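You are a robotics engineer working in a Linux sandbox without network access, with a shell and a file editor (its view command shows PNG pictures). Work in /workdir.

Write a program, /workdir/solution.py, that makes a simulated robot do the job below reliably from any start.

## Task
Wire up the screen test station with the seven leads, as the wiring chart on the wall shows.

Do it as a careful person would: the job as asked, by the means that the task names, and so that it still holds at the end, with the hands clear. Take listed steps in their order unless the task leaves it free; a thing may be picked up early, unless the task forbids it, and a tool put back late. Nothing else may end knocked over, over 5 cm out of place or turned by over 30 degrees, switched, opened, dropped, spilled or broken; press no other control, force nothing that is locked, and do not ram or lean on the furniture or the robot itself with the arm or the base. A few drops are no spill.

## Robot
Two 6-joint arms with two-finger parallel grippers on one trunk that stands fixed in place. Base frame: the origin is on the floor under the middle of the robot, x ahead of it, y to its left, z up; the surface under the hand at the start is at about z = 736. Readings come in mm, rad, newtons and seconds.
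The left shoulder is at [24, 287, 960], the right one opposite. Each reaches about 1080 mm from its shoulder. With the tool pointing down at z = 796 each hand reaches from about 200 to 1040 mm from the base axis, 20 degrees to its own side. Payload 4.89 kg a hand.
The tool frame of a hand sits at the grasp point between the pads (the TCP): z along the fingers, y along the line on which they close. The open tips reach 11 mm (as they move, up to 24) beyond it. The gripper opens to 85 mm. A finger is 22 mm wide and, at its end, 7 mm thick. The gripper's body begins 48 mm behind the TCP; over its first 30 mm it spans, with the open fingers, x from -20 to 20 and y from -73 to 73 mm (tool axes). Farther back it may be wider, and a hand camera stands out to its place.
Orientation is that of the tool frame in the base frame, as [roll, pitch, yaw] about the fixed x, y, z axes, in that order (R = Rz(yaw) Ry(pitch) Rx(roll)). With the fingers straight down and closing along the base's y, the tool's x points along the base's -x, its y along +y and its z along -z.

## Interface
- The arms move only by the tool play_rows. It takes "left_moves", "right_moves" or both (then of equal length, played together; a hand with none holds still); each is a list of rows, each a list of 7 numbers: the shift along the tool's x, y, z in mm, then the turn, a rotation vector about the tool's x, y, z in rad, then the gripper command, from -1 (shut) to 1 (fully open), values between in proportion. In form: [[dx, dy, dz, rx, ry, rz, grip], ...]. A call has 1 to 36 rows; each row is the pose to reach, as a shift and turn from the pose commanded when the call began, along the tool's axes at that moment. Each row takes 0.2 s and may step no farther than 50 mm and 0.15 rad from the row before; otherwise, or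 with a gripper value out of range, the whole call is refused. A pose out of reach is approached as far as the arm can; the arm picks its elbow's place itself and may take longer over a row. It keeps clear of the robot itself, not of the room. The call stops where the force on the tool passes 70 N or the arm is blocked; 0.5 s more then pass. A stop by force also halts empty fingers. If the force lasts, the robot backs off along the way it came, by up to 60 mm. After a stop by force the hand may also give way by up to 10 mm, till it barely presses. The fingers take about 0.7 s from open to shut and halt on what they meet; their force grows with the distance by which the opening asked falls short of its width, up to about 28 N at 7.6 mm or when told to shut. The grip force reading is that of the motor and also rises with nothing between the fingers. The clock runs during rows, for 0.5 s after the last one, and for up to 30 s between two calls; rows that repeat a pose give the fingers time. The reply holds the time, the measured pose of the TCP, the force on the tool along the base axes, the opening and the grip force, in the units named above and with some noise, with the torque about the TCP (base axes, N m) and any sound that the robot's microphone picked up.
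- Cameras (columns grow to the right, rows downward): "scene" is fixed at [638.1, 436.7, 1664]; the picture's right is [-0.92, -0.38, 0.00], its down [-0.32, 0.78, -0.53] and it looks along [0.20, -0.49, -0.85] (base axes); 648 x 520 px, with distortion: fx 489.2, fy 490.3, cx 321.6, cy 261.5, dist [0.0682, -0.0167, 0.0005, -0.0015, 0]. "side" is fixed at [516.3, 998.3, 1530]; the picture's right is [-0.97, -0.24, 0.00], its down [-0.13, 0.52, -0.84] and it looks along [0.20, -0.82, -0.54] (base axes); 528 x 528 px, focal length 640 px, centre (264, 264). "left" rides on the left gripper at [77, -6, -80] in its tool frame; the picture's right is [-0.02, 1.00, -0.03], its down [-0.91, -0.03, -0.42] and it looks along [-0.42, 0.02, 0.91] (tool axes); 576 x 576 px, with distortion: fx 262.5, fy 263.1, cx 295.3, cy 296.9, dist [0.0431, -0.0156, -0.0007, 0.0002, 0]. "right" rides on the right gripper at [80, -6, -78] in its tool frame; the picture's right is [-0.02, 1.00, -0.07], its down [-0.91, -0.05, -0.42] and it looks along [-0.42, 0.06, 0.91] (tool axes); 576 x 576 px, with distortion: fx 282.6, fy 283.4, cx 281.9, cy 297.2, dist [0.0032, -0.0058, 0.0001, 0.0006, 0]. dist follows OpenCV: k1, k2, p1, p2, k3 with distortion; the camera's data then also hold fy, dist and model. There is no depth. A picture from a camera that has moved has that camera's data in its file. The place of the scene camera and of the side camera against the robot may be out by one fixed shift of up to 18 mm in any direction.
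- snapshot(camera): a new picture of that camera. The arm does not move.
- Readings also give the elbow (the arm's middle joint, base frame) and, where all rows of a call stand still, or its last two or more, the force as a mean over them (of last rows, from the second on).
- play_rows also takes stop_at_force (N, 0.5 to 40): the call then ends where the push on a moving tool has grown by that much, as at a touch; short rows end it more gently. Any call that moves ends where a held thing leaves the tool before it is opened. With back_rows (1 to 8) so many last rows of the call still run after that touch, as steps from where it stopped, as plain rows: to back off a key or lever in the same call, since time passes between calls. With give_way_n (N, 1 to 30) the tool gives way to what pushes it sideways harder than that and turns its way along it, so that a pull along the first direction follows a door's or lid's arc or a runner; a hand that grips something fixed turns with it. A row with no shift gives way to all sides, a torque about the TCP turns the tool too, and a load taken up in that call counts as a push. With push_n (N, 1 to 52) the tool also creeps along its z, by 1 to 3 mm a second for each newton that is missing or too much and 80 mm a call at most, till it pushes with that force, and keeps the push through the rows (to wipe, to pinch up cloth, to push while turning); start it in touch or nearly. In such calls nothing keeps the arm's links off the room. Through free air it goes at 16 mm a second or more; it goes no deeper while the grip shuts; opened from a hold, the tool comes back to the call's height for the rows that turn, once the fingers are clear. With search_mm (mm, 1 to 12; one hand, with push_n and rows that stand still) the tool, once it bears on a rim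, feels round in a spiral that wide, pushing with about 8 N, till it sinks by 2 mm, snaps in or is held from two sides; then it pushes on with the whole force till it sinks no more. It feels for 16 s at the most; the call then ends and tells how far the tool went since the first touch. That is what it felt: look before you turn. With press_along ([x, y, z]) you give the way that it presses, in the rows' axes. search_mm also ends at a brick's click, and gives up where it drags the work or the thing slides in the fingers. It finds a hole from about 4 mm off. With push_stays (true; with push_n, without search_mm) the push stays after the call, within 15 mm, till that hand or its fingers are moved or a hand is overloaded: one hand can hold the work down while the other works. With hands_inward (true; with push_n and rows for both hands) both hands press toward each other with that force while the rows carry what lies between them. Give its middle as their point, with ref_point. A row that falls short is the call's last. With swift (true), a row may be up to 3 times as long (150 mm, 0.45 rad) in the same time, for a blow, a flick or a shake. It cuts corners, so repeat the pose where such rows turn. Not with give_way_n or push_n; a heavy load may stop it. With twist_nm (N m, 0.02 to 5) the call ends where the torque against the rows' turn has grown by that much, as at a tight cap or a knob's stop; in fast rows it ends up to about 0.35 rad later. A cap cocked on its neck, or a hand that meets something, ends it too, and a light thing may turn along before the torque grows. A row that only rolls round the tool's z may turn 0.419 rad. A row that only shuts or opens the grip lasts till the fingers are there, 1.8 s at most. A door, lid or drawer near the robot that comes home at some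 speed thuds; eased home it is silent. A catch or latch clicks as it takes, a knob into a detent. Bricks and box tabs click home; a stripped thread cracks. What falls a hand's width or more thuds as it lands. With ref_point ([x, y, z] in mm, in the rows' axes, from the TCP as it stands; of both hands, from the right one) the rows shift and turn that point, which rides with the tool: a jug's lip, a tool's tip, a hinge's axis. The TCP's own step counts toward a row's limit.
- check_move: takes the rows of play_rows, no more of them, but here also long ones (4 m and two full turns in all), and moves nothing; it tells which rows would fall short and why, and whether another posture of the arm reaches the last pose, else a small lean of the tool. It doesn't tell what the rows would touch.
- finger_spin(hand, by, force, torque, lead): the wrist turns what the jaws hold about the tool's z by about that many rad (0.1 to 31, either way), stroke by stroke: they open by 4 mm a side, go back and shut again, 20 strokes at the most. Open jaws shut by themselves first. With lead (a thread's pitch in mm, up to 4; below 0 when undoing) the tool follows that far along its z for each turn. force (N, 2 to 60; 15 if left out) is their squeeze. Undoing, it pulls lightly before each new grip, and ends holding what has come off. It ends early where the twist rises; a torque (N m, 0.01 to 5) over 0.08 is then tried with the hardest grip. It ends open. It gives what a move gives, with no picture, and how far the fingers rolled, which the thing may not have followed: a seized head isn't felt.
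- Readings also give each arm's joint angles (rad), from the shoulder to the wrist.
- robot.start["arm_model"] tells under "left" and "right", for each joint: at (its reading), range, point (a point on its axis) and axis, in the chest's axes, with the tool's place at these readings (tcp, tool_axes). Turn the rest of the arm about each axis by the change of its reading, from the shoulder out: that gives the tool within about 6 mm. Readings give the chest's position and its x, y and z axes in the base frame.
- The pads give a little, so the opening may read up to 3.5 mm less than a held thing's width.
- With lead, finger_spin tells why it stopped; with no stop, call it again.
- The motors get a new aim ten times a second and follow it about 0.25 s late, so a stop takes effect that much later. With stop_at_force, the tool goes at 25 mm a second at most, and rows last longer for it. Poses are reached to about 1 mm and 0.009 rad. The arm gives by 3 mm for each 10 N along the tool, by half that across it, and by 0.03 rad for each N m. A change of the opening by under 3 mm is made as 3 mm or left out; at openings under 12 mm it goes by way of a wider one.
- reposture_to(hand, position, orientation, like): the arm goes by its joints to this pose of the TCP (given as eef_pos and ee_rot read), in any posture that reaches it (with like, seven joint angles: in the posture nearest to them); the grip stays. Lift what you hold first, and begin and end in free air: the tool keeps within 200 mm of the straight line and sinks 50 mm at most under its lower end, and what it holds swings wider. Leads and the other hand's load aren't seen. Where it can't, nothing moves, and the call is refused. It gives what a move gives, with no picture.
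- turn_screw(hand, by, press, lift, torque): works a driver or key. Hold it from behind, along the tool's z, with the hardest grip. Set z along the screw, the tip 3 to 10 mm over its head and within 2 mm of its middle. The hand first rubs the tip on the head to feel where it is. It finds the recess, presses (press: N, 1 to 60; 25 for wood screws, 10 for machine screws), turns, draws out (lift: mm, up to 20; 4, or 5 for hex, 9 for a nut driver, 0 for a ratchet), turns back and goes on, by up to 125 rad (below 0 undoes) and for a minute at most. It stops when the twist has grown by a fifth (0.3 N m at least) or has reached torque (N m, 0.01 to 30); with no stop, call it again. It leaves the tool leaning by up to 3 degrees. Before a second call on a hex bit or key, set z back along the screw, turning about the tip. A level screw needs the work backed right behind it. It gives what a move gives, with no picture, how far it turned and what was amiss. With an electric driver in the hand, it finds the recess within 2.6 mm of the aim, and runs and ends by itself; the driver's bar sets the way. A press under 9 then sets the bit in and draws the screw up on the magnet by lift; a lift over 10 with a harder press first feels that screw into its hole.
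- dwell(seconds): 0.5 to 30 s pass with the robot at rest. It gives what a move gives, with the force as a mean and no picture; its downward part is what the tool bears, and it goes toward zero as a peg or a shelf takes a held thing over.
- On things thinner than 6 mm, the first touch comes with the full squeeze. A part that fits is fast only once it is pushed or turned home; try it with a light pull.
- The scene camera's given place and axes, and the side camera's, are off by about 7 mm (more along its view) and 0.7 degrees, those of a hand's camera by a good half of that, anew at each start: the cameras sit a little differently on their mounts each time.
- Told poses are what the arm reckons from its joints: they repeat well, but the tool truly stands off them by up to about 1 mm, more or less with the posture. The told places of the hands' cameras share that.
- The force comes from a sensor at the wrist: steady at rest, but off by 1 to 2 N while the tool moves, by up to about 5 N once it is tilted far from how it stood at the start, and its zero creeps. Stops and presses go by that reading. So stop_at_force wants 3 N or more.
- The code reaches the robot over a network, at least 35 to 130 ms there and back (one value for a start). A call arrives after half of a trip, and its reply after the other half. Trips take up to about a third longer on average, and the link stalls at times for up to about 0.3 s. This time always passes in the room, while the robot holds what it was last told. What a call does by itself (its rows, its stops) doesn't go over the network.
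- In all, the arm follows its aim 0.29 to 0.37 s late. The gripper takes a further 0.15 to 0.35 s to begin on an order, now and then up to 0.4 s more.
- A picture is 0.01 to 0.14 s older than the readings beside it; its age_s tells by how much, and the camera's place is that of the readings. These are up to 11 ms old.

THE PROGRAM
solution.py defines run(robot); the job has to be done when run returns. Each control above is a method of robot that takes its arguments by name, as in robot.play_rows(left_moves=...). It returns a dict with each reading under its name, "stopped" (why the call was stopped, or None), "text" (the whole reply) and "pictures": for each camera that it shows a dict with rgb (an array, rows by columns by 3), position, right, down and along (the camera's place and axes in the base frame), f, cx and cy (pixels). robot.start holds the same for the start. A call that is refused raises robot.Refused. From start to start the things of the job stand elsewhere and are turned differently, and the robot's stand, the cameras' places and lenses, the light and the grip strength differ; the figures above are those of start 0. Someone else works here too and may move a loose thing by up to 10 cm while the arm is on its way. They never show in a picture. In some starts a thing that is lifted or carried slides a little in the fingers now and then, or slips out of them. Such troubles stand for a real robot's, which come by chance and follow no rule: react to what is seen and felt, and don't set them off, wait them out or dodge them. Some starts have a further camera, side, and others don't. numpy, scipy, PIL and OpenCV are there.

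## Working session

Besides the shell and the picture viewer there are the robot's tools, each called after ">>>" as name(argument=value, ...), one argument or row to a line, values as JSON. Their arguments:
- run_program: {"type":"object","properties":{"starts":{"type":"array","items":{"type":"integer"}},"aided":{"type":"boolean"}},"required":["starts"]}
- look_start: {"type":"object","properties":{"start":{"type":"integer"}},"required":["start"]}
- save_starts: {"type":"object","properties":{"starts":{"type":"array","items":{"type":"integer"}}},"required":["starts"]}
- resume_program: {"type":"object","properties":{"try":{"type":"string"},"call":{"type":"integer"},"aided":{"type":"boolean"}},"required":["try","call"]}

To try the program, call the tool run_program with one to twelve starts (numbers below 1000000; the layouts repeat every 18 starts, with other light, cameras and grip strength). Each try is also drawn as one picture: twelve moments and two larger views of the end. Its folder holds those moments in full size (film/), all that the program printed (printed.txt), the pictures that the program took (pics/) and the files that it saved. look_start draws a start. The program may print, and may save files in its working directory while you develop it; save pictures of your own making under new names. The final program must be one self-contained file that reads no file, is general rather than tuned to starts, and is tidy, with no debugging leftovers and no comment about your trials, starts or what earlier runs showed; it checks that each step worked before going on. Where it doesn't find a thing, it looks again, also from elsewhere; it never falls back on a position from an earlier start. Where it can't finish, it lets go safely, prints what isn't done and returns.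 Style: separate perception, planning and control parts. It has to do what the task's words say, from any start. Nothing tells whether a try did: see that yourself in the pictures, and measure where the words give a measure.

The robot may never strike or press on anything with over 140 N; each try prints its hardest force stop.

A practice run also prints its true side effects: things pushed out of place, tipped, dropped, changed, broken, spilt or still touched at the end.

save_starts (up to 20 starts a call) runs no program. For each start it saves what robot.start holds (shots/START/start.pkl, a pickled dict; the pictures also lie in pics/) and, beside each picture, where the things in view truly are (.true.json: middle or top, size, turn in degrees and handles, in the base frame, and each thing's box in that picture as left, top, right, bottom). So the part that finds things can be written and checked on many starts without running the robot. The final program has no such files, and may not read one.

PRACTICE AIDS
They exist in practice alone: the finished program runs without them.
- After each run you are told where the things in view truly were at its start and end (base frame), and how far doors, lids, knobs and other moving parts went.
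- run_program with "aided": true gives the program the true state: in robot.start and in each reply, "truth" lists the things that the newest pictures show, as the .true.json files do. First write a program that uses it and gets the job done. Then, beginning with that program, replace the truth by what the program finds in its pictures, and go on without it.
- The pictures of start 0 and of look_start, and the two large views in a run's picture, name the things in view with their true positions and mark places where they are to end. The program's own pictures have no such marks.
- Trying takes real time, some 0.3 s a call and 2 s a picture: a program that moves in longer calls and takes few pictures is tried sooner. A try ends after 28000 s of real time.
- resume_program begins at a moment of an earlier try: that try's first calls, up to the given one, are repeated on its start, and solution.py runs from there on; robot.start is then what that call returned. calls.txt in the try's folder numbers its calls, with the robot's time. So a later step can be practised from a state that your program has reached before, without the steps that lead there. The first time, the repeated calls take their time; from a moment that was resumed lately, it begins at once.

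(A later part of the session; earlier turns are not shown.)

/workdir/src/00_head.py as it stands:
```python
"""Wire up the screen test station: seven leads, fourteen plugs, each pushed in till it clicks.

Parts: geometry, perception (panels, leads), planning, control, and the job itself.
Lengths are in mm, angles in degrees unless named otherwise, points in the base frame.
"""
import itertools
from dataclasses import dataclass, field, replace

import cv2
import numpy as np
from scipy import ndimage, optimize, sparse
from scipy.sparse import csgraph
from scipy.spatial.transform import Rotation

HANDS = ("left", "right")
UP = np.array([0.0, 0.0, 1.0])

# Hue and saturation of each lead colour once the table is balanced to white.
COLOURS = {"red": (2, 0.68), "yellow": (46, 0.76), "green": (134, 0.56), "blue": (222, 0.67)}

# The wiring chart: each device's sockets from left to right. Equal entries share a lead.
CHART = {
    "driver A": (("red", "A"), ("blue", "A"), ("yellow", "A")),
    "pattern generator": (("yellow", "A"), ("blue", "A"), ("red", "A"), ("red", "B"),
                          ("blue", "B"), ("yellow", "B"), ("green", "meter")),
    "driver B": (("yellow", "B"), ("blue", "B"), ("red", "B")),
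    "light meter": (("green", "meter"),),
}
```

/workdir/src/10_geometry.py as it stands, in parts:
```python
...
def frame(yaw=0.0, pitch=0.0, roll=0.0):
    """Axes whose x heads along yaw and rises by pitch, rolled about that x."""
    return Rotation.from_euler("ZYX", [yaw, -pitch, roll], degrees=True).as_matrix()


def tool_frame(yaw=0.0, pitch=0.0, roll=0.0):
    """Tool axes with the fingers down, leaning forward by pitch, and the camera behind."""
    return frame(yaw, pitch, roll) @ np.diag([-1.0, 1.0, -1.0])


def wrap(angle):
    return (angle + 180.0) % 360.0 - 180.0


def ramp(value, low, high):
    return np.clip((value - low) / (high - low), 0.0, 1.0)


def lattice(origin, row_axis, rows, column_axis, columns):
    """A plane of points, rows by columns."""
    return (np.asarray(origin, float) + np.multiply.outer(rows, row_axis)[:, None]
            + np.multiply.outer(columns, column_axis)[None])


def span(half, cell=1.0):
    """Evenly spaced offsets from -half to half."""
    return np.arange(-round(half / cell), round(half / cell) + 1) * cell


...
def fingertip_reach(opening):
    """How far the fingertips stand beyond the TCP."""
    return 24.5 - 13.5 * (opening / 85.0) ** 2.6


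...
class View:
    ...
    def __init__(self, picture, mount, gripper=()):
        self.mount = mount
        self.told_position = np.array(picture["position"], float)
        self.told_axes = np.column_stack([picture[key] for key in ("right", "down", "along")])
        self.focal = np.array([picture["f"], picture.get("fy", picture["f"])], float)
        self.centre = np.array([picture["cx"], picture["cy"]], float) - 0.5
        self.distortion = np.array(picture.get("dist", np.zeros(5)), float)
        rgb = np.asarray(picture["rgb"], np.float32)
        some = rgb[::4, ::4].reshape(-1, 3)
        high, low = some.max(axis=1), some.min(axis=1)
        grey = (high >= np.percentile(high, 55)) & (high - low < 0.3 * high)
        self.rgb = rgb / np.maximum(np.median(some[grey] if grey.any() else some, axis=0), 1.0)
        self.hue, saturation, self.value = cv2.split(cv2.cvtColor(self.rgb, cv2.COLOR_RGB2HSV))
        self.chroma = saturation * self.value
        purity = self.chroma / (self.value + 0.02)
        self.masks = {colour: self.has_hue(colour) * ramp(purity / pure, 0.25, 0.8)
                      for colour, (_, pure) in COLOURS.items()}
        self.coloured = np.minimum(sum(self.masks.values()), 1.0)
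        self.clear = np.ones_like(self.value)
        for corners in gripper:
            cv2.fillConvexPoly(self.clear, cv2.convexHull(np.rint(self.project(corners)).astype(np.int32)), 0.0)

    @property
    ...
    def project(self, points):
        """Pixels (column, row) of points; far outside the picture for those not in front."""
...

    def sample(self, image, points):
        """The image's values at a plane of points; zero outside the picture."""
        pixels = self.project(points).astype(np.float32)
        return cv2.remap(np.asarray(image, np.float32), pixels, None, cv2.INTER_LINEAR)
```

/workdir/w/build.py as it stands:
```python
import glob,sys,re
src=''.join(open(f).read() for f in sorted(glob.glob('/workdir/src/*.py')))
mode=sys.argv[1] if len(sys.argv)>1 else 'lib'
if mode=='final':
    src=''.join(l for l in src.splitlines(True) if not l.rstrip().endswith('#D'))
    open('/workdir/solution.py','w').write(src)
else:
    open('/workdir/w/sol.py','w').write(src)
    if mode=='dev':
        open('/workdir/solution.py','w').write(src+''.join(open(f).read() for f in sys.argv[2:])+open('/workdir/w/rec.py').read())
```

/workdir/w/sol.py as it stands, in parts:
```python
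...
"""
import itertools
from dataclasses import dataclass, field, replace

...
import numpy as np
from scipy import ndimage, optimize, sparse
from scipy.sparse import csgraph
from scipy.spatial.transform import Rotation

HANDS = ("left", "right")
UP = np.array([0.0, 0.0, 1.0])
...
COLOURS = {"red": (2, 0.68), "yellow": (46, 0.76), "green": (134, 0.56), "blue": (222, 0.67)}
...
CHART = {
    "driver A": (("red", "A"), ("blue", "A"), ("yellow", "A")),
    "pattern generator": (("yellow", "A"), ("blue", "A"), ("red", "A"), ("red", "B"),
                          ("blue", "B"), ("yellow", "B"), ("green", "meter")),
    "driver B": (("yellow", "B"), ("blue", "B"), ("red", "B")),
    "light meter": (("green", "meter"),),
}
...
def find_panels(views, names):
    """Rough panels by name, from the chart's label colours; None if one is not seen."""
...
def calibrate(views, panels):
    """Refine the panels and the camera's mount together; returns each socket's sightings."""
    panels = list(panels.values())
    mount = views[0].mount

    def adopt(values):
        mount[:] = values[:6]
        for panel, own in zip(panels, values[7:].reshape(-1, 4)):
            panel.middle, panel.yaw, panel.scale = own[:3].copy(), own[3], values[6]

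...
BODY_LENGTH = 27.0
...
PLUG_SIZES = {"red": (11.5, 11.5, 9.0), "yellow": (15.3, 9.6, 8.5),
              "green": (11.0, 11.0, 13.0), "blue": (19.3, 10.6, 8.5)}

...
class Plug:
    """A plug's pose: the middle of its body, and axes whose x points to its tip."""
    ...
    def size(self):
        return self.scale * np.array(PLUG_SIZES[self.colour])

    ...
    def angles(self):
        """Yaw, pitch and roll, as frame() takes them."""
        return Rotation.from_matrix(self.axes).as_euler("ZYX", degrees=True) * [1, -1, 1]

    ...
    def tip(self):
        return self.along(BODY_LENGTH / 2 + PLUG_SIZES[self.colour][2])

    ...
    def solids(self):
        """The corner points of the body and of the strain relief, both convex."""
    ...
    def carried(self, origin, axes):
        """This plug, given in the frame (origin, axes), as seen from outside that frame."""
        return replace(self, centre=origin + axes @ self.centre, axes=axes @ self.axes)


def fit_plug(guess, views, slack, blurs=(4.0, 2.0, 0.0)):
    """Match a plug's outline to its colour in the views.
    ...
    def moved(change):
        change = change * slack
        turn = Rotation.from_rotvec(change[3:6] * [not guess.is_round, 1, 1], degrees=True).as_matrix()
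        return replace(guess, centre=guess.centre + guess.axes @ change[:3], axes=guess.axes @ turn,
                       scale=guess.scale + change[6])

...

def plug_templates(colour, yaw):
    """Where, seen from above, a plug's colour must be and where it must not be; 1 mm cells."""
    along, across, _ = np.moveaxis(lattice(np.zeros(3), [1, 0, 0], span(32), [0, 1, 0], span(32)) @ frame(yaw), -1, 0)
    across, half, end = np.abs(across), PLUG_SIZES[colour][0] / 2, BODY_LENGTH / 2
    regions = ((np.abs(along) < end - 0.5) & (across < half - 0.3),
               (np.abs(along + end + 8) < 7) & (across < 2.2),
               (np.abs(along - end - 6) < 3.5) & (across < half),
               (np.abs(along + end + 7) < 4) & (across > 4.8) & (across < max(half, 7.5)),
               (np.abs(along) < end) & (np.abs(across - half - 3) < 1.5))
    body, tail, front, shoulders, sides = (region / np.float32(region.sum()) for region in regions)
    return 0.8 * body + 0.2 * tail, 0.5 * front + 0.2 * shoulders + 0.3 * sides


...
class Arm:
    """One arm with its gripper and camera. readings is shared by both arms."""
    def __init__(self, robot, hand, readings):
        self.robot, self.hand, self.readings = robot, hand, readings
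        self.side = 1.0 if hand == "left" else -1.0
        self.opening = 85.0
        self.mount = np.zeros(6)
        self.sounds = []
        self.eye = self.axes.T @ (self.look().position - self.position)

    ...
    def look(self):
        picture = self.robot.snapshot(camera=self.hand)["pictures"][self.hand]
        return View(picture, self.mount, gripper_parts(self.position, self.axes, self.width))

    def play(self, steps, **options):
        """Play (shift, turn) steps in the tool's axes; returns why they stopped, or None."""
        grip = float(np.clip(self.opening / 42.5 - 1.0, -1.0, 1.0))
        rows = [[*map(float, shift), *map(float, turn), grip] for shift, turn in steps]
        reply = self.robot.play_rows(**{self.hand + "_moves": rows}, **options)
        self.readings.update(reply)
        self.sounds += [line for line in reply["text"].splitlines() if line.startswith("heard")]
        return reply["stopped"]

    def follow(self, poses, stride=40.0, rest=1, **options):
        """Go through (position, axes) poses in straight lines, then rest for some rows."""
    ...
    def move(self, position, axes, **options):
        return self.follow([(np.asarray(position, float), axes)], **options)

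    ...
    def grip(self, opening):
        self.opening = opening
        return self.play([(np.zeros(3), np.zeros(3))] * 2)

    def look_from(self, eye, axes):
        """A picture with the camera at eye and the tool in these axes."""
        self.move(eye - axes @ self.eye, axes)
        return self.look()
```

View /workdir/runs/007_start0/film.png

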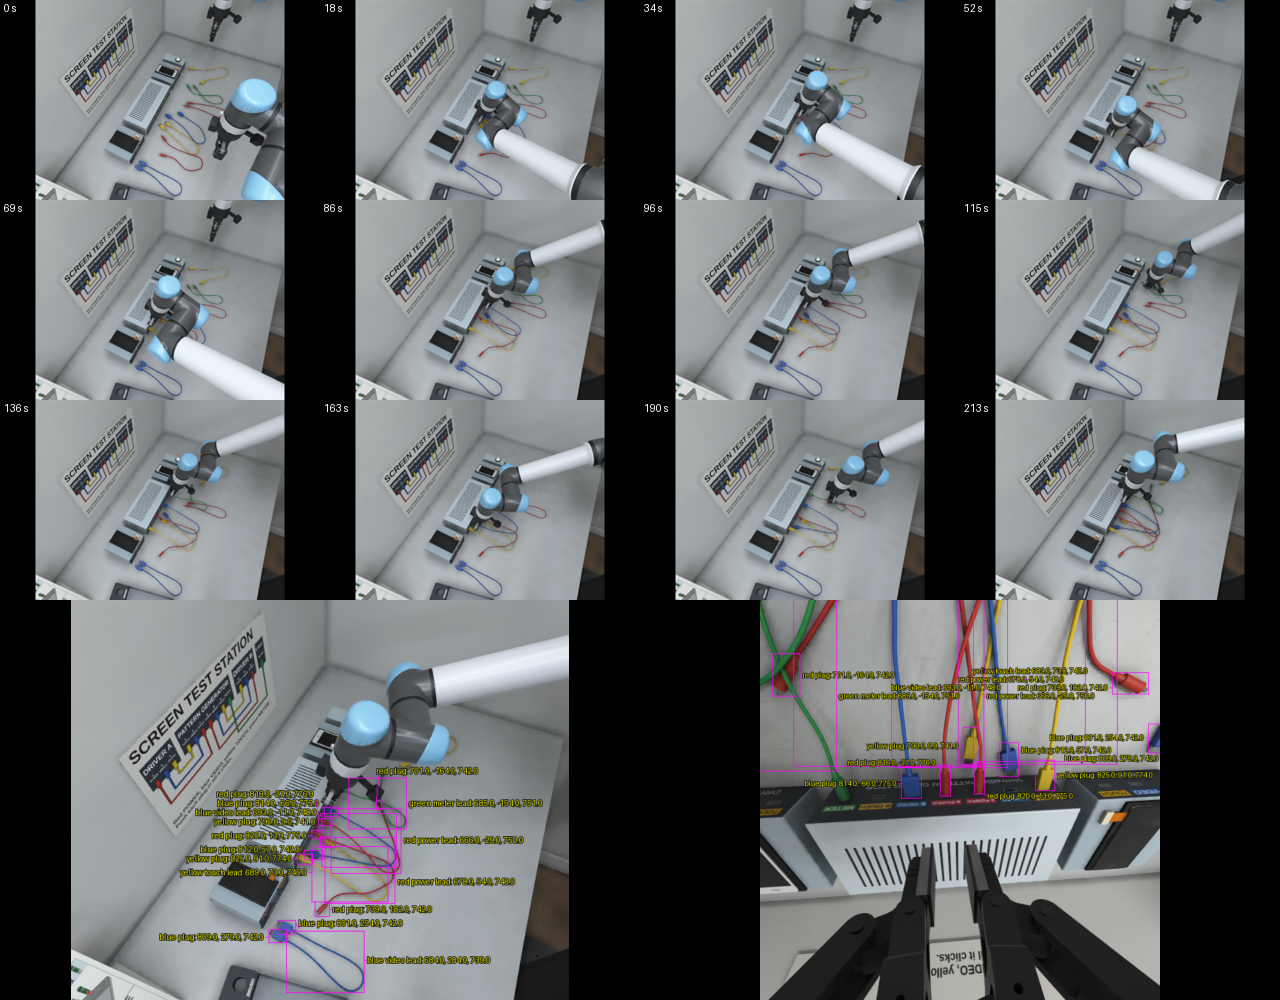

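```bash
cd /workdir; python3 - <<'E'
import re
p='src/10_geometry.py'; s=open(p).read()
s=s.replace('''    return 24.5 - 13.5 * (opening / 85.0) ** 2.6
''','''    return 25.0 - 14.0 * (opening / 85.0) ** 2.6


def side_of(hand):
    return 1.0 if hand == "left" else -1.0


def from_shoulder(hand, position, axes):
    """Where the wrist stands from the arm's first axis, for a pose of the tool."""
    return position - 242.0 * axes[:, 2] - [60.0, 420.0 * side_of(hand), 960.0]


def overreach(hand, position, axes):
    """How far poses of the tool lie beyond the arm's easy reach; negative within it."""
    x, y, z = np.moveaxis(from_shoulder(hand, position, axes), -1, 0)
    out = np.sqrt(np.maximum(x * x + y * y - 134.0 ** 2, 0.0))
    return np.hypot(out + 100.0 * axes[2, 2], z - 100.0 * axes[0, 2]) - 790.0
''')
open(p,'w').write(s)

p='src/30_leads.py'; s=open(p).read()
s=s.replace('"green": (11.0, 11.0, 13.0)','"green": (11.5, 11.5, 13.0)')
s=s[:s.index('def plug_templates')]
s+='''def coverage(plug, views):
    """The share of a plug's body that shows its colour; other leads over it count by half."""
    points = plug.centre + 0.75 * (plug.solids()[0][None] - plug.centre)
    return np.mean([view.sample(view.masks[plug.colour], points) + view.sample(view.coloured, points)
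                    for view in views]) / 2


@functools.cache
def plug_templates(colour, yaw):
    """Where, seen from above, a plug's colour must be and where it must not be; 1 mm cells."""
    cells = lattice(np.zeros(3), [1, 0, 0], span(32), [0, 1, 0], span(32)) @ frame(yaw)
    along, across, half, end = cells[..., 0], np.abs(cells[..., 1]), PLUG_SIZES[colour][0] / 2, BODY_LENGTH / 2
    regions = ((np.abs(along) < end - 0.5) & (across < half - 0.3),
               (np.abs(along + end + 8) < 7) & (across < 2.2),
               (np.abs(along - end - 6) < 3.5) & (across < half),
               (np.abs(along + end + 7) < 4) & (across > 4.8) & (across < max(half, 7.5)),
               (np.abs(along) < end) & (np.abs(across - half - 3) < 1.5))
    body, tail, front, shoulders, sides = (region / np.float32(region.sum()) for region in regions)
    return 0.8 * body + 0.2 * tail, 0.5 * front + 0.2 * shoulders + 0.3 * sides


def spot_plugs(view, points, colours, seated):
    """Loose plugs that a view shows on a level plane of points, 1 mm apart along base x and y."""
    free = np.ones_like(view.value)
    for solid in (solid for plug in seated for solid in replace(plug, scale=1.15).solids()):
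        view.blank(free, solid)
    coloured, *layers = cv2.split(view.sample(
        np.dstack([view.coloured] + [view.masks[colour] * free for colour in colours]), points))
    yaws, found = np.arange(-180, 180, 7.5), []
    for colour, own in zip(colours, layers):
        thick = cv2.distanceTransform((own > 0.5).astype(np.uint8), cv2.DIST_L2, 5) > 3.7
        patches, _ = ndimage.label(cv2.dilate(thick.astype(np.uint8), np.ones((15, 15))))
        maybe, own = np.pad(0.4 * own + 0.6 * coloured, 32), np.pad(own, 32)
        for rows, columns in ndimage.find_objects(patches):
            window = np.s_[rows.start:rows.stop + 64, columns.start:columns.stop + 64]
            scores = []
            for inside, outside in (plug_templates(colour, yaw) for yaw in yaws):
                covered, shown, spilt = (cv2.matchTemplate(image[window], template, cv2.TM_CCORR)
                                         for image, template in ((maybe, inside), (own, inside), (own, outside)))
                scores.append(np.minimum(covered, 1.6 * shown) - spilt)
            best, turn = np.max(scores, axis=0), np.argmax(scores, axis=0)
            for at in map(tuple, np.argwhere((best > 0.5) & (best == ndimage.maximum_filter(best, 9)))):
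                found.append(Plug(colour, points[rows, columns][at].copy(), frame(yaws[turn[at]]),
                                  quality=float(best[at])))
    return found


def distinct(plugs):
    """The plugs, best first, without those that repeat a better one."""
    kept = []
    for plug in sorted(plugs, key=lambda plug: -plug.quality):
        if not any(other.colour == plug.colour
                   and np.all(np.abs((plug.centre - other.centre) @ other.axes) < [22, 0.75 * other.size[0], 9])
                   for other in kept):
            kept.append(plug)
    return kept


def cord_courses(plug, views):
    """Yields the likeliest courses of a plug's cord and their costs, 4 mm longer each time."""
    images = [0.3 * view.masks[plug.colour] + 0.7 * view.coloured for view in views]
    turns = np.arange(-24, 25, 8.0)
    courses, headings, costs = plug.tail[None, None], plug.angles[:1] + 180, np.zeros(1)
    while True:
        headings = headings[:, None] + turns
        ways = np.exp(1j * np.radians(headings))
        ends = courses[:, -1:] + 4.0 * np.dstack([ways.real, ways.imag, 0 * headings])
        shown = np.max([view.sample(image, ends) for view, image in zip(views, images)], axis=0)
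        costs = (costs[:, None] + (turns / 40) ** 2 + 3 * (1 - shown)).ravel()
        headings, ends, order = headings.ravel(), ends.reshape(-1, 3), np.argsort(costs)
        states = np.rint(np.column_stack([ends[:, :2] / 2, headings / 16])) @ [1e6, 1e3, 1]
        keep = order[np.sort(np.unique(states[order], return_index=True)[1])[:250]]
        courses = np.concatenate([courses[keep // len(turns)], ends[keep, None]], axis=1)
        headings, costs = headings[keep], costs[keep]
        yield courses, costs


def cord_links(plug, plugs, views):
    """For each of the plugs, how badly a cord from this one leads to it; 0 to 1."""
    tails, least = np.array([other.tail for other in plugs]), np.ones(len(plugs))
    for courses, costs in itertools.islice(cord_courses(plug, views), 50, 130):
        misses = np.linalg.norm(courses[:, -1:] - tails, axis=-1)
        least = np.minimum(least, (costs[:, None] + 3 * misses).min(axis=0) / 150)
    return least
'''
open(p,'w').write(s)

p='src/10_geometry.py'; s=open(p).read()
s=s.replace('''            cv2.fillConvexPoly(self.clear, cv2.convexHull(np.rint(self.project(corners)).astype(np.int32)), 0.0)
''','''            self.blank(self.clear, corners)
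        self.busy = np.maximum(self.coloured, ramp(self.value, 0.55, 0.4))
''')
s=s.replace('''    def sample(self, image, points):''','''    def blank(self, image, corners):
        """Zero the image where the convex solid with these corners appears."""
        cv2.fillConvexPoly(image, cv2.convexHull(np.rint(self.project(corners)).astype(np.int32)), 0.0)

    def sample(self, image, points):''')
open(p,'w').write(s)
p='src/00_head.py'; s=open(p).read()
s=s.replace('import itertools\n','import functools\nimport itertools\n').replace('from scipy import ndimage, optimize, sparse\nfrom scipy.sparse import csgraph\n','from scipy import ndimage, optimize\n')
open(p,'w').write(s)
E
cat > src/35_station.py <<'E'


# --------------------------------------------------------------------------------------
# Perception: the station and what lies before it
# --------------------------------------------------------------------------------------

SOCKET_HEIGHT = 38.8
DEVICE_HEIGHT = 82.0


@dataclass(eq=False)
class Socket:
    device: str
    index: int
    lead: tuple
    filled: bool = False

    def __str__(self):
        return f"{self.lead[0]} lead {self.lead[1]} in the {self.device}"


@dataclass(eq=False)
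class End:
    """A loose end of a lead: where its plug was last known to be, and how it has fared."""
    lead: tuple
    plug: Plug
    seen: bool = False
    tries: int = 0
    failed_holds: list = field(default_factory=list)


class Station:
    """The row of devices. panels and table hold what each hand has measured for itself.

    Its own frame lies on the table under the generator's middle socket, x into the devices.
    """

    def __init__(self, panels):
        generator = panels["left"]["pattern generator"]
        self.panels, self.yaw, self.axes = panels, generator.yaw, frame(generator.yaw)
        self.origin = generator.middle - SOCKET_HEIGHT * UP
        self.table = dict.fromkeys(HANDS, self.origin[2])
        self.sockets = [Socket(device, *entry) for device, row in CHART.items() for entry in enumerate(row)]
        self.left_end, self.right_end = (self.local(self.seat(self.sockets[at]).centre)[1] for at in (0, -1))

    def point(self, ahead, left, up=0.0):
        return self.origin + self.axes @ [ahead, left, up]

    def local(self, points):
        return (points - self.origin) @ self.axes

    def hands(self, socket):
        return [hand for hand in HANDS if socket.device in self.panels[hand]]

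    def seat(self, socket, hand=None):
        """The pose of a plug that is home in the socket."""
        panel = self.panels[hand or self.hands(socket)[0]][socket.device]
        axes = frame(panel.yaw)
        return Plug(socket.lead[0], panel.point(socket.index) - BODY_LENGTH / 2 * axes[:, 0], axes)

    def seated(self):
        return [self.seat(socket) for socket in self.sockets if socket.filled]

    def obstacles(self):
        """Points on the devices' fronts and tops, and on the plugs that stand out from them."""
        row = self.axes[:, 1], np.arange(self.right_end - 45, self.left_end + 50, 6.0)
        front = lattice(self.origin, *row, UP, np.arange(DEVICE_HEIGHT, 0, -8.0))
        top = lattice(self.point(0, 0, DEVICE_HEIGHT + 10), *row, self.axes[:, 0], np.arange(20, 140, 15.0))
        plugs = [lattice(plug.centre, plug.axes[:, 0], np.arange(-13.5, 14, 5), plug.axes[:, 1],
                         plug.size[0] * span(0.5, 0.5)) for plug in self.seated()]
        tails = [plug.along(-distance) for plug in self.seated() for distance in (18, 23)]
        return np.vstack([part.reshape(-1, 3) for part in (front, top, *plugs, *tails)])


def find_loose_plugs(views, station, colours):
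    """The plugs that lie before the station, as if they lay flat on the table; best first."""
    found = []
    for view in views:
        points = lattice([*view.position[:2], station.origin[2] + 7], [1, 0, 0], np.arange(-70, 290.0),
                         [0, 1, 0], span(290))
        for plug in spot_plugs(view, points, colours, station.seated()):
            ahead, left, _ = station.local(plug.centre)
            if ahead < 25 and station.right_end - 260 < left < station.left_end + 230:
                slant = np.linalg.norm((plug.centre - view.position)[:2])
                found.append(replace(plug, quality=plug.quality - slant / 5000))
    return distinct(found)


def name_ends(plugs, views, station):
    """Pair the plugs by their cords, and give each lead to the nearest sockets of its colour."""
    ends = [End(socket.lead, station.seat(socket)) for socket in station.sockets]
    for colour in COLOURS:
        own = [end for end in ends if end.lead[0] == colour]
        found = [plug for plug in plugs if plug.colour == colour][:len(own)]
        links = np.array([cord_links(plug, found, views) for plug in found])
        print(colour, [(station.local(p.centre)[:2], round(p.quality, 2)) for p in found], (100 * links).astype(int).tolist())  #D

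        def cost(choice):
            way = sum(np.linalg.norm(end.plug.centre - plug.centre) for end, plug in zip(choice, found))
            return way / 1000 + sum(min(links[i, j], links[j, i]) - 0.7
                                    for i, j in itertools.combinations(range(len(found)), 2)
                                    if choice[i].lead == choice[j].lead)

        for end, plug in zip(min(itertools.permutations(own, len(found)), key=cost), found):
            for other in own:
                if other.lead == end.lead and not other.seen:
                    other.plug = plug
            end.seen = True
    return ends


def track_ends(ends, plugs):
    """Match newly found plugs to the ends, so that as few as possible have moved."""
    for colour in COLOURS:
        own = [end for end in ends if end.lead[0] == colour]
        found = [plug for plug in plugs if plug.colour == colour]
        costs = [[np.log1p(np.linalg.norm((plug.centre - end.plug.centre)[:2]) / 15) - 6 * plug.quality
                  - 0.1 * end.seen for plug in found] for end in own]
        pairs = dict(zip(*optimize.linear_sum_assignment(np.reshape(costs, (len(own), len(found))))))
        for at, end in enumerate(own):
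            end.seen = at in pairs
            if end.seen:
                end.plug = found[pairs[at]]


def measure_plug(rough, views, station):
    """A plug's full pose from close views, the last from above; None if it is not there."""
    points = lattice(rough.centre, [1, 0, 0], span(70), [0, 1, 0], span(70))
    near = [plug for plug in distinct(spot_plugs(views[-1], points, [rough.colour], station.seated()))
            if np.linalg.norm(plug.centre - rough.centre) < 45]
    if not near:
        return None
    plug = max(near, key=lambda plug: plug.quality - np.linalg.norm(plug.centre - rough.centre) / 60)
    sight = views[-1].position - plug.centre
    guesses = [replace(plug, centre=plug.centre + sight * rise / sight[2], axes=plug.axes @ frame(0, pitch, roll),
                       quality=-(rise + abs(pitch) + abs(roll)) / 2000)
               for rise in np.arange(-1.5, 48, 3) for pitch in (0, -20, 20, -40, 40)
               for roll in ((0,) if plug.is_round else (0, -45, 45, 90))]
    guess = max(guesses, key=lambda guess: coverage(guess, views) + guess.quality)
    print("guess", station.local(guess.centre), guess.angles, round(plug.quality, 2), round(coverage(guess, views), 2))  #D
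    return fit_plug(guess, views, [3, 3, 3, 15, 10, 10, 0.015], (2.0, 0.0))


def settle_plug(plug, views, table):
    """Refine a plug's pose, and lay it on the table if it lies flat as far as the views tell."""
    plug = fit_plug(plug, views, [3, 3, 3, 15, 10, 10, 0.01], (0.0,))
    yaw, pitch, roll = plug.angles
    lying = table + plug.size[1] / 2
    print("settle", plug.colour, "dz %.2f" % (plug.centre[2] - lying), plug.angles, round(plug.scale, 3), round(plug.quality, 2))  #D
    if abs(pitch) > 3.5 or abs(roll) > 10 or plug.centre[2] > lying + 1.2:
        return plug
    flat = replace(plug, centre=np.append(plug.centre[:2], lying), axes=frame(yaw))
    return fit_plug(flat, views, [3, 3, 1e-3, 1e-3, 1e-3, 10, 1e-3], (0.0,))


def clearance_map(views, station):
    """Places on the table before the sockets, and how far each lies from anything on it."""
    cell = 2.0
    points = lattice(station.origin, station.axes[:, 0], np.arange(-380, -20, cell),
                     station.axes[:, 1], np.arange(station.right_end - 100, station.left_end + 50, cell))
    busy = np.max([view.sample(view.busy * view.clear, points) for view in views], axis=0)
    free = np.pad(busy[1:-1, 1:-1] < 0.5, 1).astype(np.uint8)
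    return points, cell * cv2.distanceTransform(free, cv2.DIST_L2, 5)


def plug_in_hand(held, view, position, axes):
    """Where the hand's own camera sees a held plug, in the tool's frame."""
    seen = fit_plug(held.carried(position, axes), [view], [3, 1, 0.05, 0.05, 0.05, 2, 1e-3], (2.0, 0.0))
    return seen.carried(-axes.T @ position, axes.T)
E
cat > src/40_planning.py <<'E'


# --------------------------------------------------------------------------------------
# Planning
# --------------------------------------------------------------------------------------

LEAN = 12.0             # forward lean of the fingers, which keeps the hand off the devices
TURN_LIMIT = 115.0      # how far the wrist turns the tool from straight ahead
TRAVEL_HEIGHT = 135.0   # of the TCP over the table, clear of the devices
CARRY_HEIGHT = 62.0     # of a held plug over the table, clear of the plugs that are in
CORD_SLACK = 320.0      # how far a lead's ends may be apart without a pull


@dataclass
class Grasp:
    """A pose of the tool around a plug or its cord. Only a firm one serves to plug in."""
    hold: int
    position: np.ndarray
    axes: np.ndarray
    opening: float
    firm: bool
    cost: float


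def panel_poses(hand, outer, inner):
    """Camera places and tool axes that show the sockets between two points from all sides."""
    side = side_of(hand)
    for share, yaw, pitch, roll in ((0.85, 0, 35, 0), (0.7, -40, 35, 0), (0.6, -30, 20, 30), (0.5, 0, 10, 0),
                                    (0.5, 0, 42, 0), (0.4, 30, 20, -30), (0.4, 45, 35, 0), (0.3, 15, 30, 25),
                                    (0.3, -15, 30, -25), (0.1, 0, 35, 0)):
        axes = tool_frame(side * yaw, pitch, side * roll)
        yield outer + share * (inner - outer) + 10 * UP - axes @ [-86.0, 0.0, 175.0], axes


def survey_poses(station, hand, round_):
    """Poses that overlook a hand's half of the table, other ones in each round; the last is its rest."""
    back, shift, height, lean = ((200, 0, 290, 5), (150, 60, 260, 0), (260, -50, 220, 20))[round_ % 3]
    places = [(back, 110 + shift, height, lean), (back, 330 + shift, height, lean), (480, 220, 380, 5)]
    return [(station.point(-back, side_of(hand) * left, height), tool_frame(station.yaw, lean))
            for back, left, height, lean in places]


def close_poses(station, hand, plug):
    """Poses that show a plug from both sides and then from above."""
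    ahead, left, _ = station.local(plug.centre)
    return [(station.point(ahead - back, left + side_of(hand) * aside, 205), tool_frame(station.yaw, 5))
            for back, aside in ((80, -125), (80, 125), (35, 0))]


def tool_pose(held, plug):
    """The tool's pose that brings a held plug to where plug is."""
    axes = plug.axes @ held.axes.T
    return plug.centre - axes @ held.centre, axes


def stretch(hand, plug):
    """The arm's overreach when it holds a plug there."""
    return overreach(hand, plug.centre + 20 * UP, tool_frame(plug.angles[0], LEAN))


def next_step(station, ends):
    """The (end, socket, hand) to do next: plugs near the devices first, none to be buried."""

    def cost(step):
        end, socket, hand = step
        seat = station.seat(socket, hand)
        twin = next(other for other in station.sockets if other.lead == socket.lead and other is not socket)
        here, there = (station.local(place.centre)[1] for place in (seat, station.seat(twin)))
        ahead, left, _ = station.local(end.plug.centre)
        total = -ahead + 0.25 * abs(left - here) + 40 * end.tries - 30 * twin.filled
        for other in (other for other in ends if other is not end):
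            other_ahead, other_left, _ = station.local(other.plug.centre)
            nearness = ramp(other_ahead, -220, -60) + 2 * ramp(other_ahead, -100, -60)
            total += 60 * nearness * ramp(abs(other_left - here), 65, 35)
            if other.lead == end.lead and (left - other_left) * (here - there) < 0:
                total += 60
        total += 0.2 * max(stretch(hand, end.plug), stretch(hand, seat), -100)
        return total + 150 * (stretch(hand, end.plug) > 0) + 100 * max(stretch(hand, seat), 0)

    return min(((end, socket, hand) for end in ends if end.seen
                for socket in station.sockets if socket.lead == end.lead and not socket.filled
                for hand in station.hands(socket)), key=cost, default=None)


def hand_hits(points, position, axes, opening):
    """Whether the hand or its camera meets any of the points on its way down to this pose."""
    x, y, z = ((points - position) @ axes).T
    rise = fingertip_reach(opening) - z
    depth = np.interp(rise, [36, 42, 88, 100], [12.5, 22, 22, 42])
    width = opening / 2 + np.interp(rise, [16, 22, 36, 42, 52, 92], [9, 15, 17, 26, 40, 66])
    camera = (x > 0) & (x < 118) & (np.abs(y) < 35) & (z < -55)
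    return np.any(camera | (rise > -2) & (np.abs(x) < depth) & (np.abs(y) < width))


def lowest_fingertip(axes, opening):
    """How far the lowest corner of the fingers lies below the TCP."""
    return np.abs(axes[2]) @ [11.0, opening / 2 + 7.0, fingertip_reach(opening)]


def holds(plug, views):
    """Where a plug or its cord may be pinched: (point, heading, width, firm, cost)."""
    yaw, pitch, roll = plug.angles
    level = abs(pitch) < 15 and abs(roll) < 22 and abs(yaw) < TURN_LIMIT and plug.quality > 0.6
    width = np.ptp(plug.solids()[0] @ frame(yaw)[:, 1])
    for along in (-3, -6.5, -10, 5, 13):
        firm = level and along < 0
        yield plug.along(along), yaw, width, firm, abs(along + 3) / 8 + 3 * (not firm)
    course = next(itertools.islice(cord_courses(plug, views[-1:]), 22, None))[0][0]
    for at in range(1, 21, 2):
        way = course[max(at - 2, 0)] - course[at + 2]
        yield course[at], np.degrees(np.arctan2(way[1], way[0])), 8.0, False, 3 + at / 10


def clutter(views, colour, fingertips, axes, width):
    """The area that other things take up between the fingers, and in each mm beyond a width."""
    xs, ys, rises = span(11, 2.2), span(26), np.arange(-2, 46, 2.0)
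    points = np.vstack([lattice(fingertips - rise * axes[:, 2], axes[:, 0], xs, axes[:, 1], ys) for rise in rises])
    free = np.max([view.sample(np.dstack([view.busy, view.coloured - view.masks[colour]]) < 0.5 * view.clear[..., None],
                               points) for view in views], axis=0)
    anything, foreign = 2.2 * (free < 0.5).reshape(len(rises), len(xs), len(ys), 2).any(axis=0).sum(axis=0).T
    beyond = np.abs(ys) - width / 2
    return foreign[beyond < 2].sum(), beyond, anything


def plan_grasp(plug, views, station, hand, failed_holds):
    """The best grasp whose fingers come down beside the plug on nothing else, or None."""
    obstacles, grasps = station.obstacles(), []
    for hold, (point, yaw, width, firm, cost) in enumerate(holds(plug, views)):
        yaw = yaw if abs(yaw) < TURN_LIMIT else wrap(yaw + 180)
        usual = LEAN + max(plug.angles[1], 0) if firm else 4.0
        for lean, roll in ((usual, 0), (24, 0), (LEAN, 22), (LEAN, -22)):
            axes = tool_frame(yaw, lean, roll)
            headroom = point[2] - station.table[hand] - 0.6 - lowest_fingertip(axes, width + 7)
            sink = min(headroom / -axes[2, 2], 7.0 - fingertip_reach(width) + 25 * (width < 9))
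            position = point + sink * axes[:, 2]
            if overreach(hand, position, axes) > 12 or hand_hits(obstacles, position, axes, width + 7):
                continue
            between, beyond, taken = clutter(views, plug.colour, position + fingertip_reach(width) * axes[:, 2],
                                             axes, width)
            for spare in (3.5, 2.2):
                under = taken[(beyond > spare - 0.3) & (beyond < spare + 8)].sum()
                total = (cost + (under + between / 3) / 3 + (3.5 - spare) / 2 + 4 * failed_holds.count(hold)
                         + 3 * (lean != usual) + 20 * (roll != 0 and width < 9))
                grasps.append(Grasp(hold, position, axes, width + 2 * spare, firm and lean == usual and not roll, total))
            break
    print("grasps", [(g.hold, round(float(g.cost), 1)) for g in grasps])  #D
    return min(grasps, key=lambda grasp: grasp.cost, default=None)


def plan_put_down(station, clearance, hand, held, start, anchor, goal):
    """The tool's pose that lays a held plug, now at start, on a clear spot and turns it toward the
    devices. anchor is where the lead's other end is; the spot is to lie toward goal."""
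    points, room = clearance
    axes = tool_pose(held, start)[1]
    yaw, _, roll = start.angles
    tool_yaw = np.degrees(np.arctan2(-axes[0, 1], axes[1, 1]))
    turn = np.clip(tool_yaw + station.yaw - yaw, -TURN_LIMIT, TURN_LIMIT) - tool_yaw
    tip_over = 0.0 if start.is_round or abs(roll) < 40 else -40.0 * np.sign(roll)
    axes = frame(yaw + turn, 0, tip_over) @ frame(-yaw) @ tool_frame(tool_yaw, 8.0)
    positions = points - axes @ held.centre
    positions[..., 2] = station.table[hand] + lowest_fingertip(axes, held.size[0] + 7) + 1.5

    def distance(place):
        return np.linalg.norm((points - place)[..., :2], axis=-1)

    cost = (12 * np.maximum(34 - room, 0) + 0.5 * distance(start.centre) + 0.5 * distance(goal)
            + 3 * np.maximum(station.local(points)[..., 0] + 110, 0)
            + 5 * np.maximum(distance(anchor) - CORD_SLACK, 0) + 50 * np.maximum(overreach(hand, positions, axes), 0))
    print("park", station.local(points.reshape(-1, 3)[cost.argmin()]), room.ravel()[cost.argmin()], round(turn), tip_over)  #D
    return positions.reshape(-1, 3)[cost.argmin()], axes
E
python3 - <<'E'
p='/workdir/src/50_control.py'; s=open(p).read()
s=s.replace('''        self.side = 1.0 if hand == "left" else -1.0
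''','')
s=s.replace('''        self.sounds += [line for line in reply["text"].splitlines() if line.startswith("heard")]
''','''        self.sounds += [line for line in reply["text"].splitlines() if line.startswith("heard")]
        if reply["stopped"] or "heard" in reply["text"]: print("   >>", reply["stopped"], self.force, self.sounds[-2:])  #D
''')
s=s[:s.index('    def look_from')]
s+='''    def rise(self, height, **options):
        """Draw the tool back along the fingers till the TCP is at least that high."""
        fingers = self.axes[:, 2]
        return self.shift(fingers * max(height - self.position[2], 0.0) / fingers[2], **options)

    def look_from(self, eye, axes):
        """A picture with the tool in these axes and the camera as near to eye as the arm reaches."""
        position = eye - axes @ self.eye
        outward = from_shoulder(self.hand, position, axes) * [1, 1, 0]
        self.move(position - max(overreach(self.hand, position, axes), 0) * outward / np.linalg.norm(outward), axes)
        return self.look()


def feel_table(arm, spot):
    """The table's height at a clear spot, by a light touch; None if it is not felt."""
    arm.opening = 20.0
    axes, over = tool_frame(), spot + (fingertip_reach(arm.opening) + 4) * UP
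    arm.move(over + 40 * UP, axes)
    height = None
    if not arm.move(over, axes, stride=5, rest=3, stop_at_force=5):
        idle = arm.force
        for _ in range(12):
            arm.shift(-0.8 * UP, rest=2)
            print("   touch", (arm.position[2] - lowest_fingertip(arm.axes, arm.width) - spot[2]).round(2), arm.force - idle)  #D
            if (arm.force - idle)[2] > 2.5:
                height = arm.position[2] - lowest_fingertip(arm.axes, arm.width)
                break
    arm.rise(spot[2] + TRAVEL_HEIGHT)
    return height


def close_on(arm, grasp):
    """Go down around a plug or its cord and pinch it; returns whether something is held."""
    arm.move(grasp.position, grasp.axes, stride=5, stop_at_force=5)
    short = np.linalg.norm(grasp.position - arm.position)
    print("down", arm.axes.T @ (arm.position - grasp.position), arm.force, "opening %.1f/%.1f" % (arm.width, grasp.opening))  #D
    if short < 7:
        arm.grip(0.0)
    return short < 7 and arm.width > 1.5


def let_go(arm, height):
    """Open just enough, and lift the hand clear."""
    if arm.opening == 0.0:
        arm.grip(max(arm.width + 8, 13.0))
    arm.rise(height, stride=20)


def push_home(arm, held, seat):
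    """Push a plug from just before its socket till it clicks; returns whether it did."""
    ahead, idle, searched = seat.axes[:, 0], arm.force, False
    arm.sounds.clear()

    def clicked():
        return any("snap" in sound or "click" in sound for sound in arm.sounds)

    def push():
        return (idle - arm.force) @ ahead

    for _ in range(40):
        gap = (seat.centre - held.carried(arm.position, arm.axes).centre) @ ahead
        print("   push", seat.axes.T @ (held.carried(arm.position, arm.axes).tip - seat.tip), seat.axes.T @ (arm.force - idle), arm.width, clicked())  #D
        if push() > (8 if clicked() else 48) or gap < -3.5 or arm.width < 5:
            break
        if push() > 11 and gap > held.size[2] - 2.5 and not searched:
            searched = True
            arm.play([(np.zeros(3), np.zeros(3))] * 5, push_n=30, search_mm=5,
                     press_along=[float(part) for part in arm.axes.T @ ahead])
            print("! searched", held.colour, clicked(), [l for l in arm.readings["text"].splitlines() if ":" not in l[:25]])  #D
        else:
            arm.shift(1.5 * ahead, rest=0)
    for _ in range(6):
        if push() > 3:
            arm.shift(-min(0.3 * push(), 6.0) * ahead, rest=0)
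    print("   rest", seat.axes.T @ (held.carried(arm.position, arm.axes).tip - seat.tip), seat.axes.T @ (arm.force - idle))  #D
    return clicked()
'''
open(p,'w').write(s)
E
cat > src/60_job.py <<'E'


# --------------------------------------------------------------------------------------
# The job
# --------------------------------------------------------------------------------------

PANELS_OF = {"left": ("driver A", "pattern generator"), "right": ("pattern generator", "driver B", "light meter")}
MOST_STEPS = 45


class Job:
    def __init__(self, robot):
        readings = dict(robot.start)
        self.arms = {hand: Arm(robot, hand, readings) for hand in HANDS}
        self.station = None
        self.ends = None
        self.clearance = None

    def stand_clear(self, arm):
        arm.opening = 20.0
        arm.move([560.0, side_of(arm.hand) * 430.0, 1020.0], tool_frame())

    def measure_panels(self, arm):
        """Find the panels on a hand's side and measure them with its camera; None if that fails."""
        side, views = side_of(arm.hand), []
        for x, lean in ((620, 25), (540, 30), (690, 25)):
            views += [arm.look_from(np.array([x, side * y, 990.0]), tool_frame(0, lean)) for y in (330, 180, 30)]
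            panels = find_panels(views, PANELS_OF[arm.hand])
            if panels:
                outer = panels["driver A" if side > 0 else "light meter"].point(0)
                inner = panels["pattern generator"].point(3 + side)
                views += [arm.look_from(*pose) for pose in panel_poses(arm.hand, outer, inner)]
                arm.rise(950.0)
                sightings = calibrate(views, panels)
                print("sightings", sightings)  #D
                if np.median(sightings) >= 4:
                    return panels
                arm.mount[:] = 0.0
        return None

    def find_station(self):
        panels = {}
        for hand, arm in self.arms.items():
            panels[hand] = self.measure_panels(arm)
            self.stand_clear(arm)
        if all(panels.values()):
            self.station = Station(panels)

    def feel_table(self):
        points, room = self.clearance
        for hand, arm in self.arms.items():
            wish = self.station.point(-110, side_of(hand) * 150)
            score = 20 * np.minimum(room, 30) - np.linalg.norm(points - wish, axis=-1)
            height = feel_table(arm, points.reshape(-1, 3)[score.argmax()])
            print("table", hand, height, self.station.origin[2])  #D
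            if height is not None and abs(height - self.station.origin[2]) < 2.5:
                self.station.table[hand] = height
            self.stand_clear(arm)

    def survey(self):
        """Look over the table, from other places too while a plug is missing."""
        station = self.station
        for round_ in range(3):
            views = [arm.look_from(*pose) for arm in sorted(self.arms.values(), key=lambda arm: arm.position[2])
                     for pose in survey_poses(station, arm.hand, round_)]
            self.clearance = clearance_map(views, station)
            plugs = find_loose_plugs(views, station, list(COLOURS))
            if self.ends is None:
                self.ends = name_ends(plugs, views, station)
            track_ends(self.ends, plugs)
            print("survey", len(plugs), " ".join("%s%s(%d,%d,%d|%d)" % (e.lead[0][0], e.lead[1][0], *station.local(e.plug.centre)[:2], e.plug.angles[0], 100 * e.plug.quality * e.seen) for e in self.ends), "extra", [(p.colour, station.local(p.centre)[:2], round(p.quality, 2)) for p in plugs if all(e.plug is not p for e in self.ends)])  #D
            if all(end.seen for end in self.ends):
                return

    def take(self, arm, end):
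        """Pick up a loose end; returns its plug in the tool's frame (or None) and whether it sits firmly."""
        station = self.station
        views = [arm.look_from(*pose) for pose in close_poses(station, arm.hand, end.plug)]
        plug = measure_plug(end.plug, views, station)
        grasp = plug and plan_grasp(plug, views, station, arm.hand, end.failed_holds)
        if not grasp:
            print("! no plug" if not plug else "! no grasp", end.lead)  #D
            return None, False
        print("plug", station.local(plug.centre), plug.angles, round(plug.quality, 2), "hold", grasp.hold, grasp.firm, round(grasp.cost, 1))  #D
        arm.opening = grasp.opening
        arm.follow([(grasp.position - back * grasp.axes[:, 2], grasp.axes) for back in (110, 50)], stride=30)
        views.append(arm.look())
        if coverage(plug, views[-1:]) < coverage(plug, views[:-1]) - 0.3:
            print("! moved", end.lead, coverage(plug, views[-1:]))  #D
            return None, False
        plug = settle_plug(plug, views, station.table[arm.hand])
        if not close_on(arm, grasp):
            print("! missed", end.lead, grasp.hold, arm.width)  #D
            end.failed_holds.append(grasp.hold)
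            return None, False
        held = plug.carried(-arm.axes.T @ arm.position, arm.axes.T)
        firm = grasp.firm and abs(arm.width - plug.size[0]) < 1.8
        print("held", held.centre, "width %.1f/%.1f" % (arm.width, plug.size[0]), firm)  #D
        if not firm: print("! rough", end.lead, grasp.hold, round(grasp.cost, 1), arm.width)  #D
        if firm:
            pitch = np.degrees(np.arcsin(-held.axes[2, 0]))
            held = replace(held, centre=held.centre * [1, 0, 1], axes=tool_frame() @ frame(0, pitch))
        return held, firm

    def lift(self, arm, held, firm):
        """Draw a held plug out from under what may lie over it, and raise it; returns why that stopped."""
        station, plug = self.station, held.carried(arm.position, arm.axes)
        out = np.zeros(3) if firm else -35 * plug.axes[:, 0] * [1, 1, 0] * (plug.axes[0, 0] > 0.2)
        if any(np.linalg.norm((seated.centre - plug.along(10))[:2]) < 45 for seated in station.seated()):
            out -= max(station.local(plug.tip + out)[0] + 50, 0) * station.axes[:, 0]
        ahead, _, height = station.local(plug.centre + out)
        up = out + arm.axes[:, 2] * (CARRY_HEIGHT - height) / arm.axes[2, 2]
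        back = up - max(ahead + 60, 0) * station.axes[:, 0]
        return arm.follow([(arm.position + shift, arm.axes) for shift in (3 * UP, out + 4 * UP, up, back)],
                          stride=10, stop_at_force=10)

    def plug_in(self, arm, held, socket):
        """Bring a firmly held plug from the table into its socket; returns whether it clicked."""
        seat = self.station.seat(socket, arm.hand)
        first = plug_in_hand(held, arm.look(), arm.position, arm.axes)
        position, axes = tool_pose(held, seat)
        before = -(held.size[2] + 4) * seat.axes[:, 0]
        over = (CARRY_HEIGHT - SOCKET_HEIGHT) * UP - 55 * seat.axes[:, 0]
        if self.lift(arm, held, True) or arm.follow(
                [(position + shift, axes) for shift in (over, (over + before) / 2 * [1, 1, 0], before)],
                stride=15, stop_at_force=10):
            print("! carry stopped", str(socket), arm.readings["stopped"], arm.force, arm.width)  #D
            return False
        now = plug_in_hand(held, arm.look(), arm.position, arm.axes)
        print("inhand", first.tip - held.tip, round(first.quality, 2), now.tip - held.tip, round(now.quality, 2), arm.width)  #D
        if np.linalg.norm(now.tip - first.tip) > 1: print("! slid", str(socket), now.tip - first.tip)  #D
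        if np.linalg.norm(now.tip - first.tip) > 3:
            return False
        held = replace(held, centre=held.centre + [0, now.tip[1], 0])
        arm.move(tool_pose(held, seat)[0] + before, axes, rest=2)
        if push_home(arm, held, seat):
            return True
        print("! no click", str(socket))  #D
        arm.shift(before - 5 * seat.axes[:, 0], stride=4)
        return False

    def put_down(self, arm, held, end, socket):
        """Lay a held plug where it can be taken well."""
        station = self.station
        others = [other.plug for other in self.ends if other.lead == end.lead and other is not end]
        others += [station.seat(twin) for twin in station.sockets if twin.lead == end.lead and twin.filled]
        position, axes = plan_put_down(station, self.clearance, arm.hand, held, held.carried(arm.position, arm.axes),
                                       others[0].centre, station.seat(socket).along(-120))
        arm.move([*position[:2], arm.position[2]], axes, stride=15, stop_at_force=10)
        if arm.width > 1.5:
            arm.shift((position[2] - arm.position[2]) * UP, stride=5, stop_at_force=4)
            end.failed_holds.clear()

    def attempt(self, end, socket, hand):
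        """Plug one end in, or else lay it where the next attempt has it easier."""
        end.tries += 1
        arm = self.arms[hand if stretch(hand, end.plug) < 0 else min(HANDS, key=lambda other: stretch(other, end.plug))]
        print("STEP", end.lead, self.station.local(end.plug.centre), "->", socket.device, hand, arm.hand)  #D
        held, firm = self.take(arm, end)
        if held:
            if firm and arm.hand == hand:
                socket.filled = self.plug_in(arm, held, socket)
            if socket.filled:
                self.ends.remove(end)
            else:
                if arm.width > 1.5:
                    self.lift(arm, held, firm)
                if arm.width > 1.5:
                    self.put_down(arm, held, end, socket)
                end.plug = held.carried(arm.position, arm.axes)
        let_go(arm, self.station.origin[2] + TRAVEL_HEIGHT)

    def work(self):
        for arm in self.arms.values():
            self.stand_clear(arm)
        self.find_station()
        if self.station is None:
            return
        self.survey()
        self.feel_table()
        for _ in range(MOST_STEPS):
            step = next_step(self.station, self.ends)
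            if step is None:
                return
            self.attempt(*step)
            self.survey()

    def report(self):
        if self.station is None:
            print("Not done: the station's sockets were not found, so no lead is plugged in.")
        elif all(socket.filled for socket in self.station.sockets):
            print("All seven leads are plugged in as the chart shows.")
        else:
            print("Not done:", "; ".join(str(socket) for socket in self.station.sockets if not socket.filled))


def run(robot):
    job = Job(robot)
    job.work()
    job.report()
E
sed -i 's/MOST_STEPS = 45/MOST_STEPS = 20/' src/60_job.py
python3 w/build.py dev && python3 -c "import ast;ast.parse(open('solution.py').read())" && python3 --version; python3 -m pyflakes w/sol.py
```

```text
Python 3.13.15
python3.13: No module named pyflakes
```

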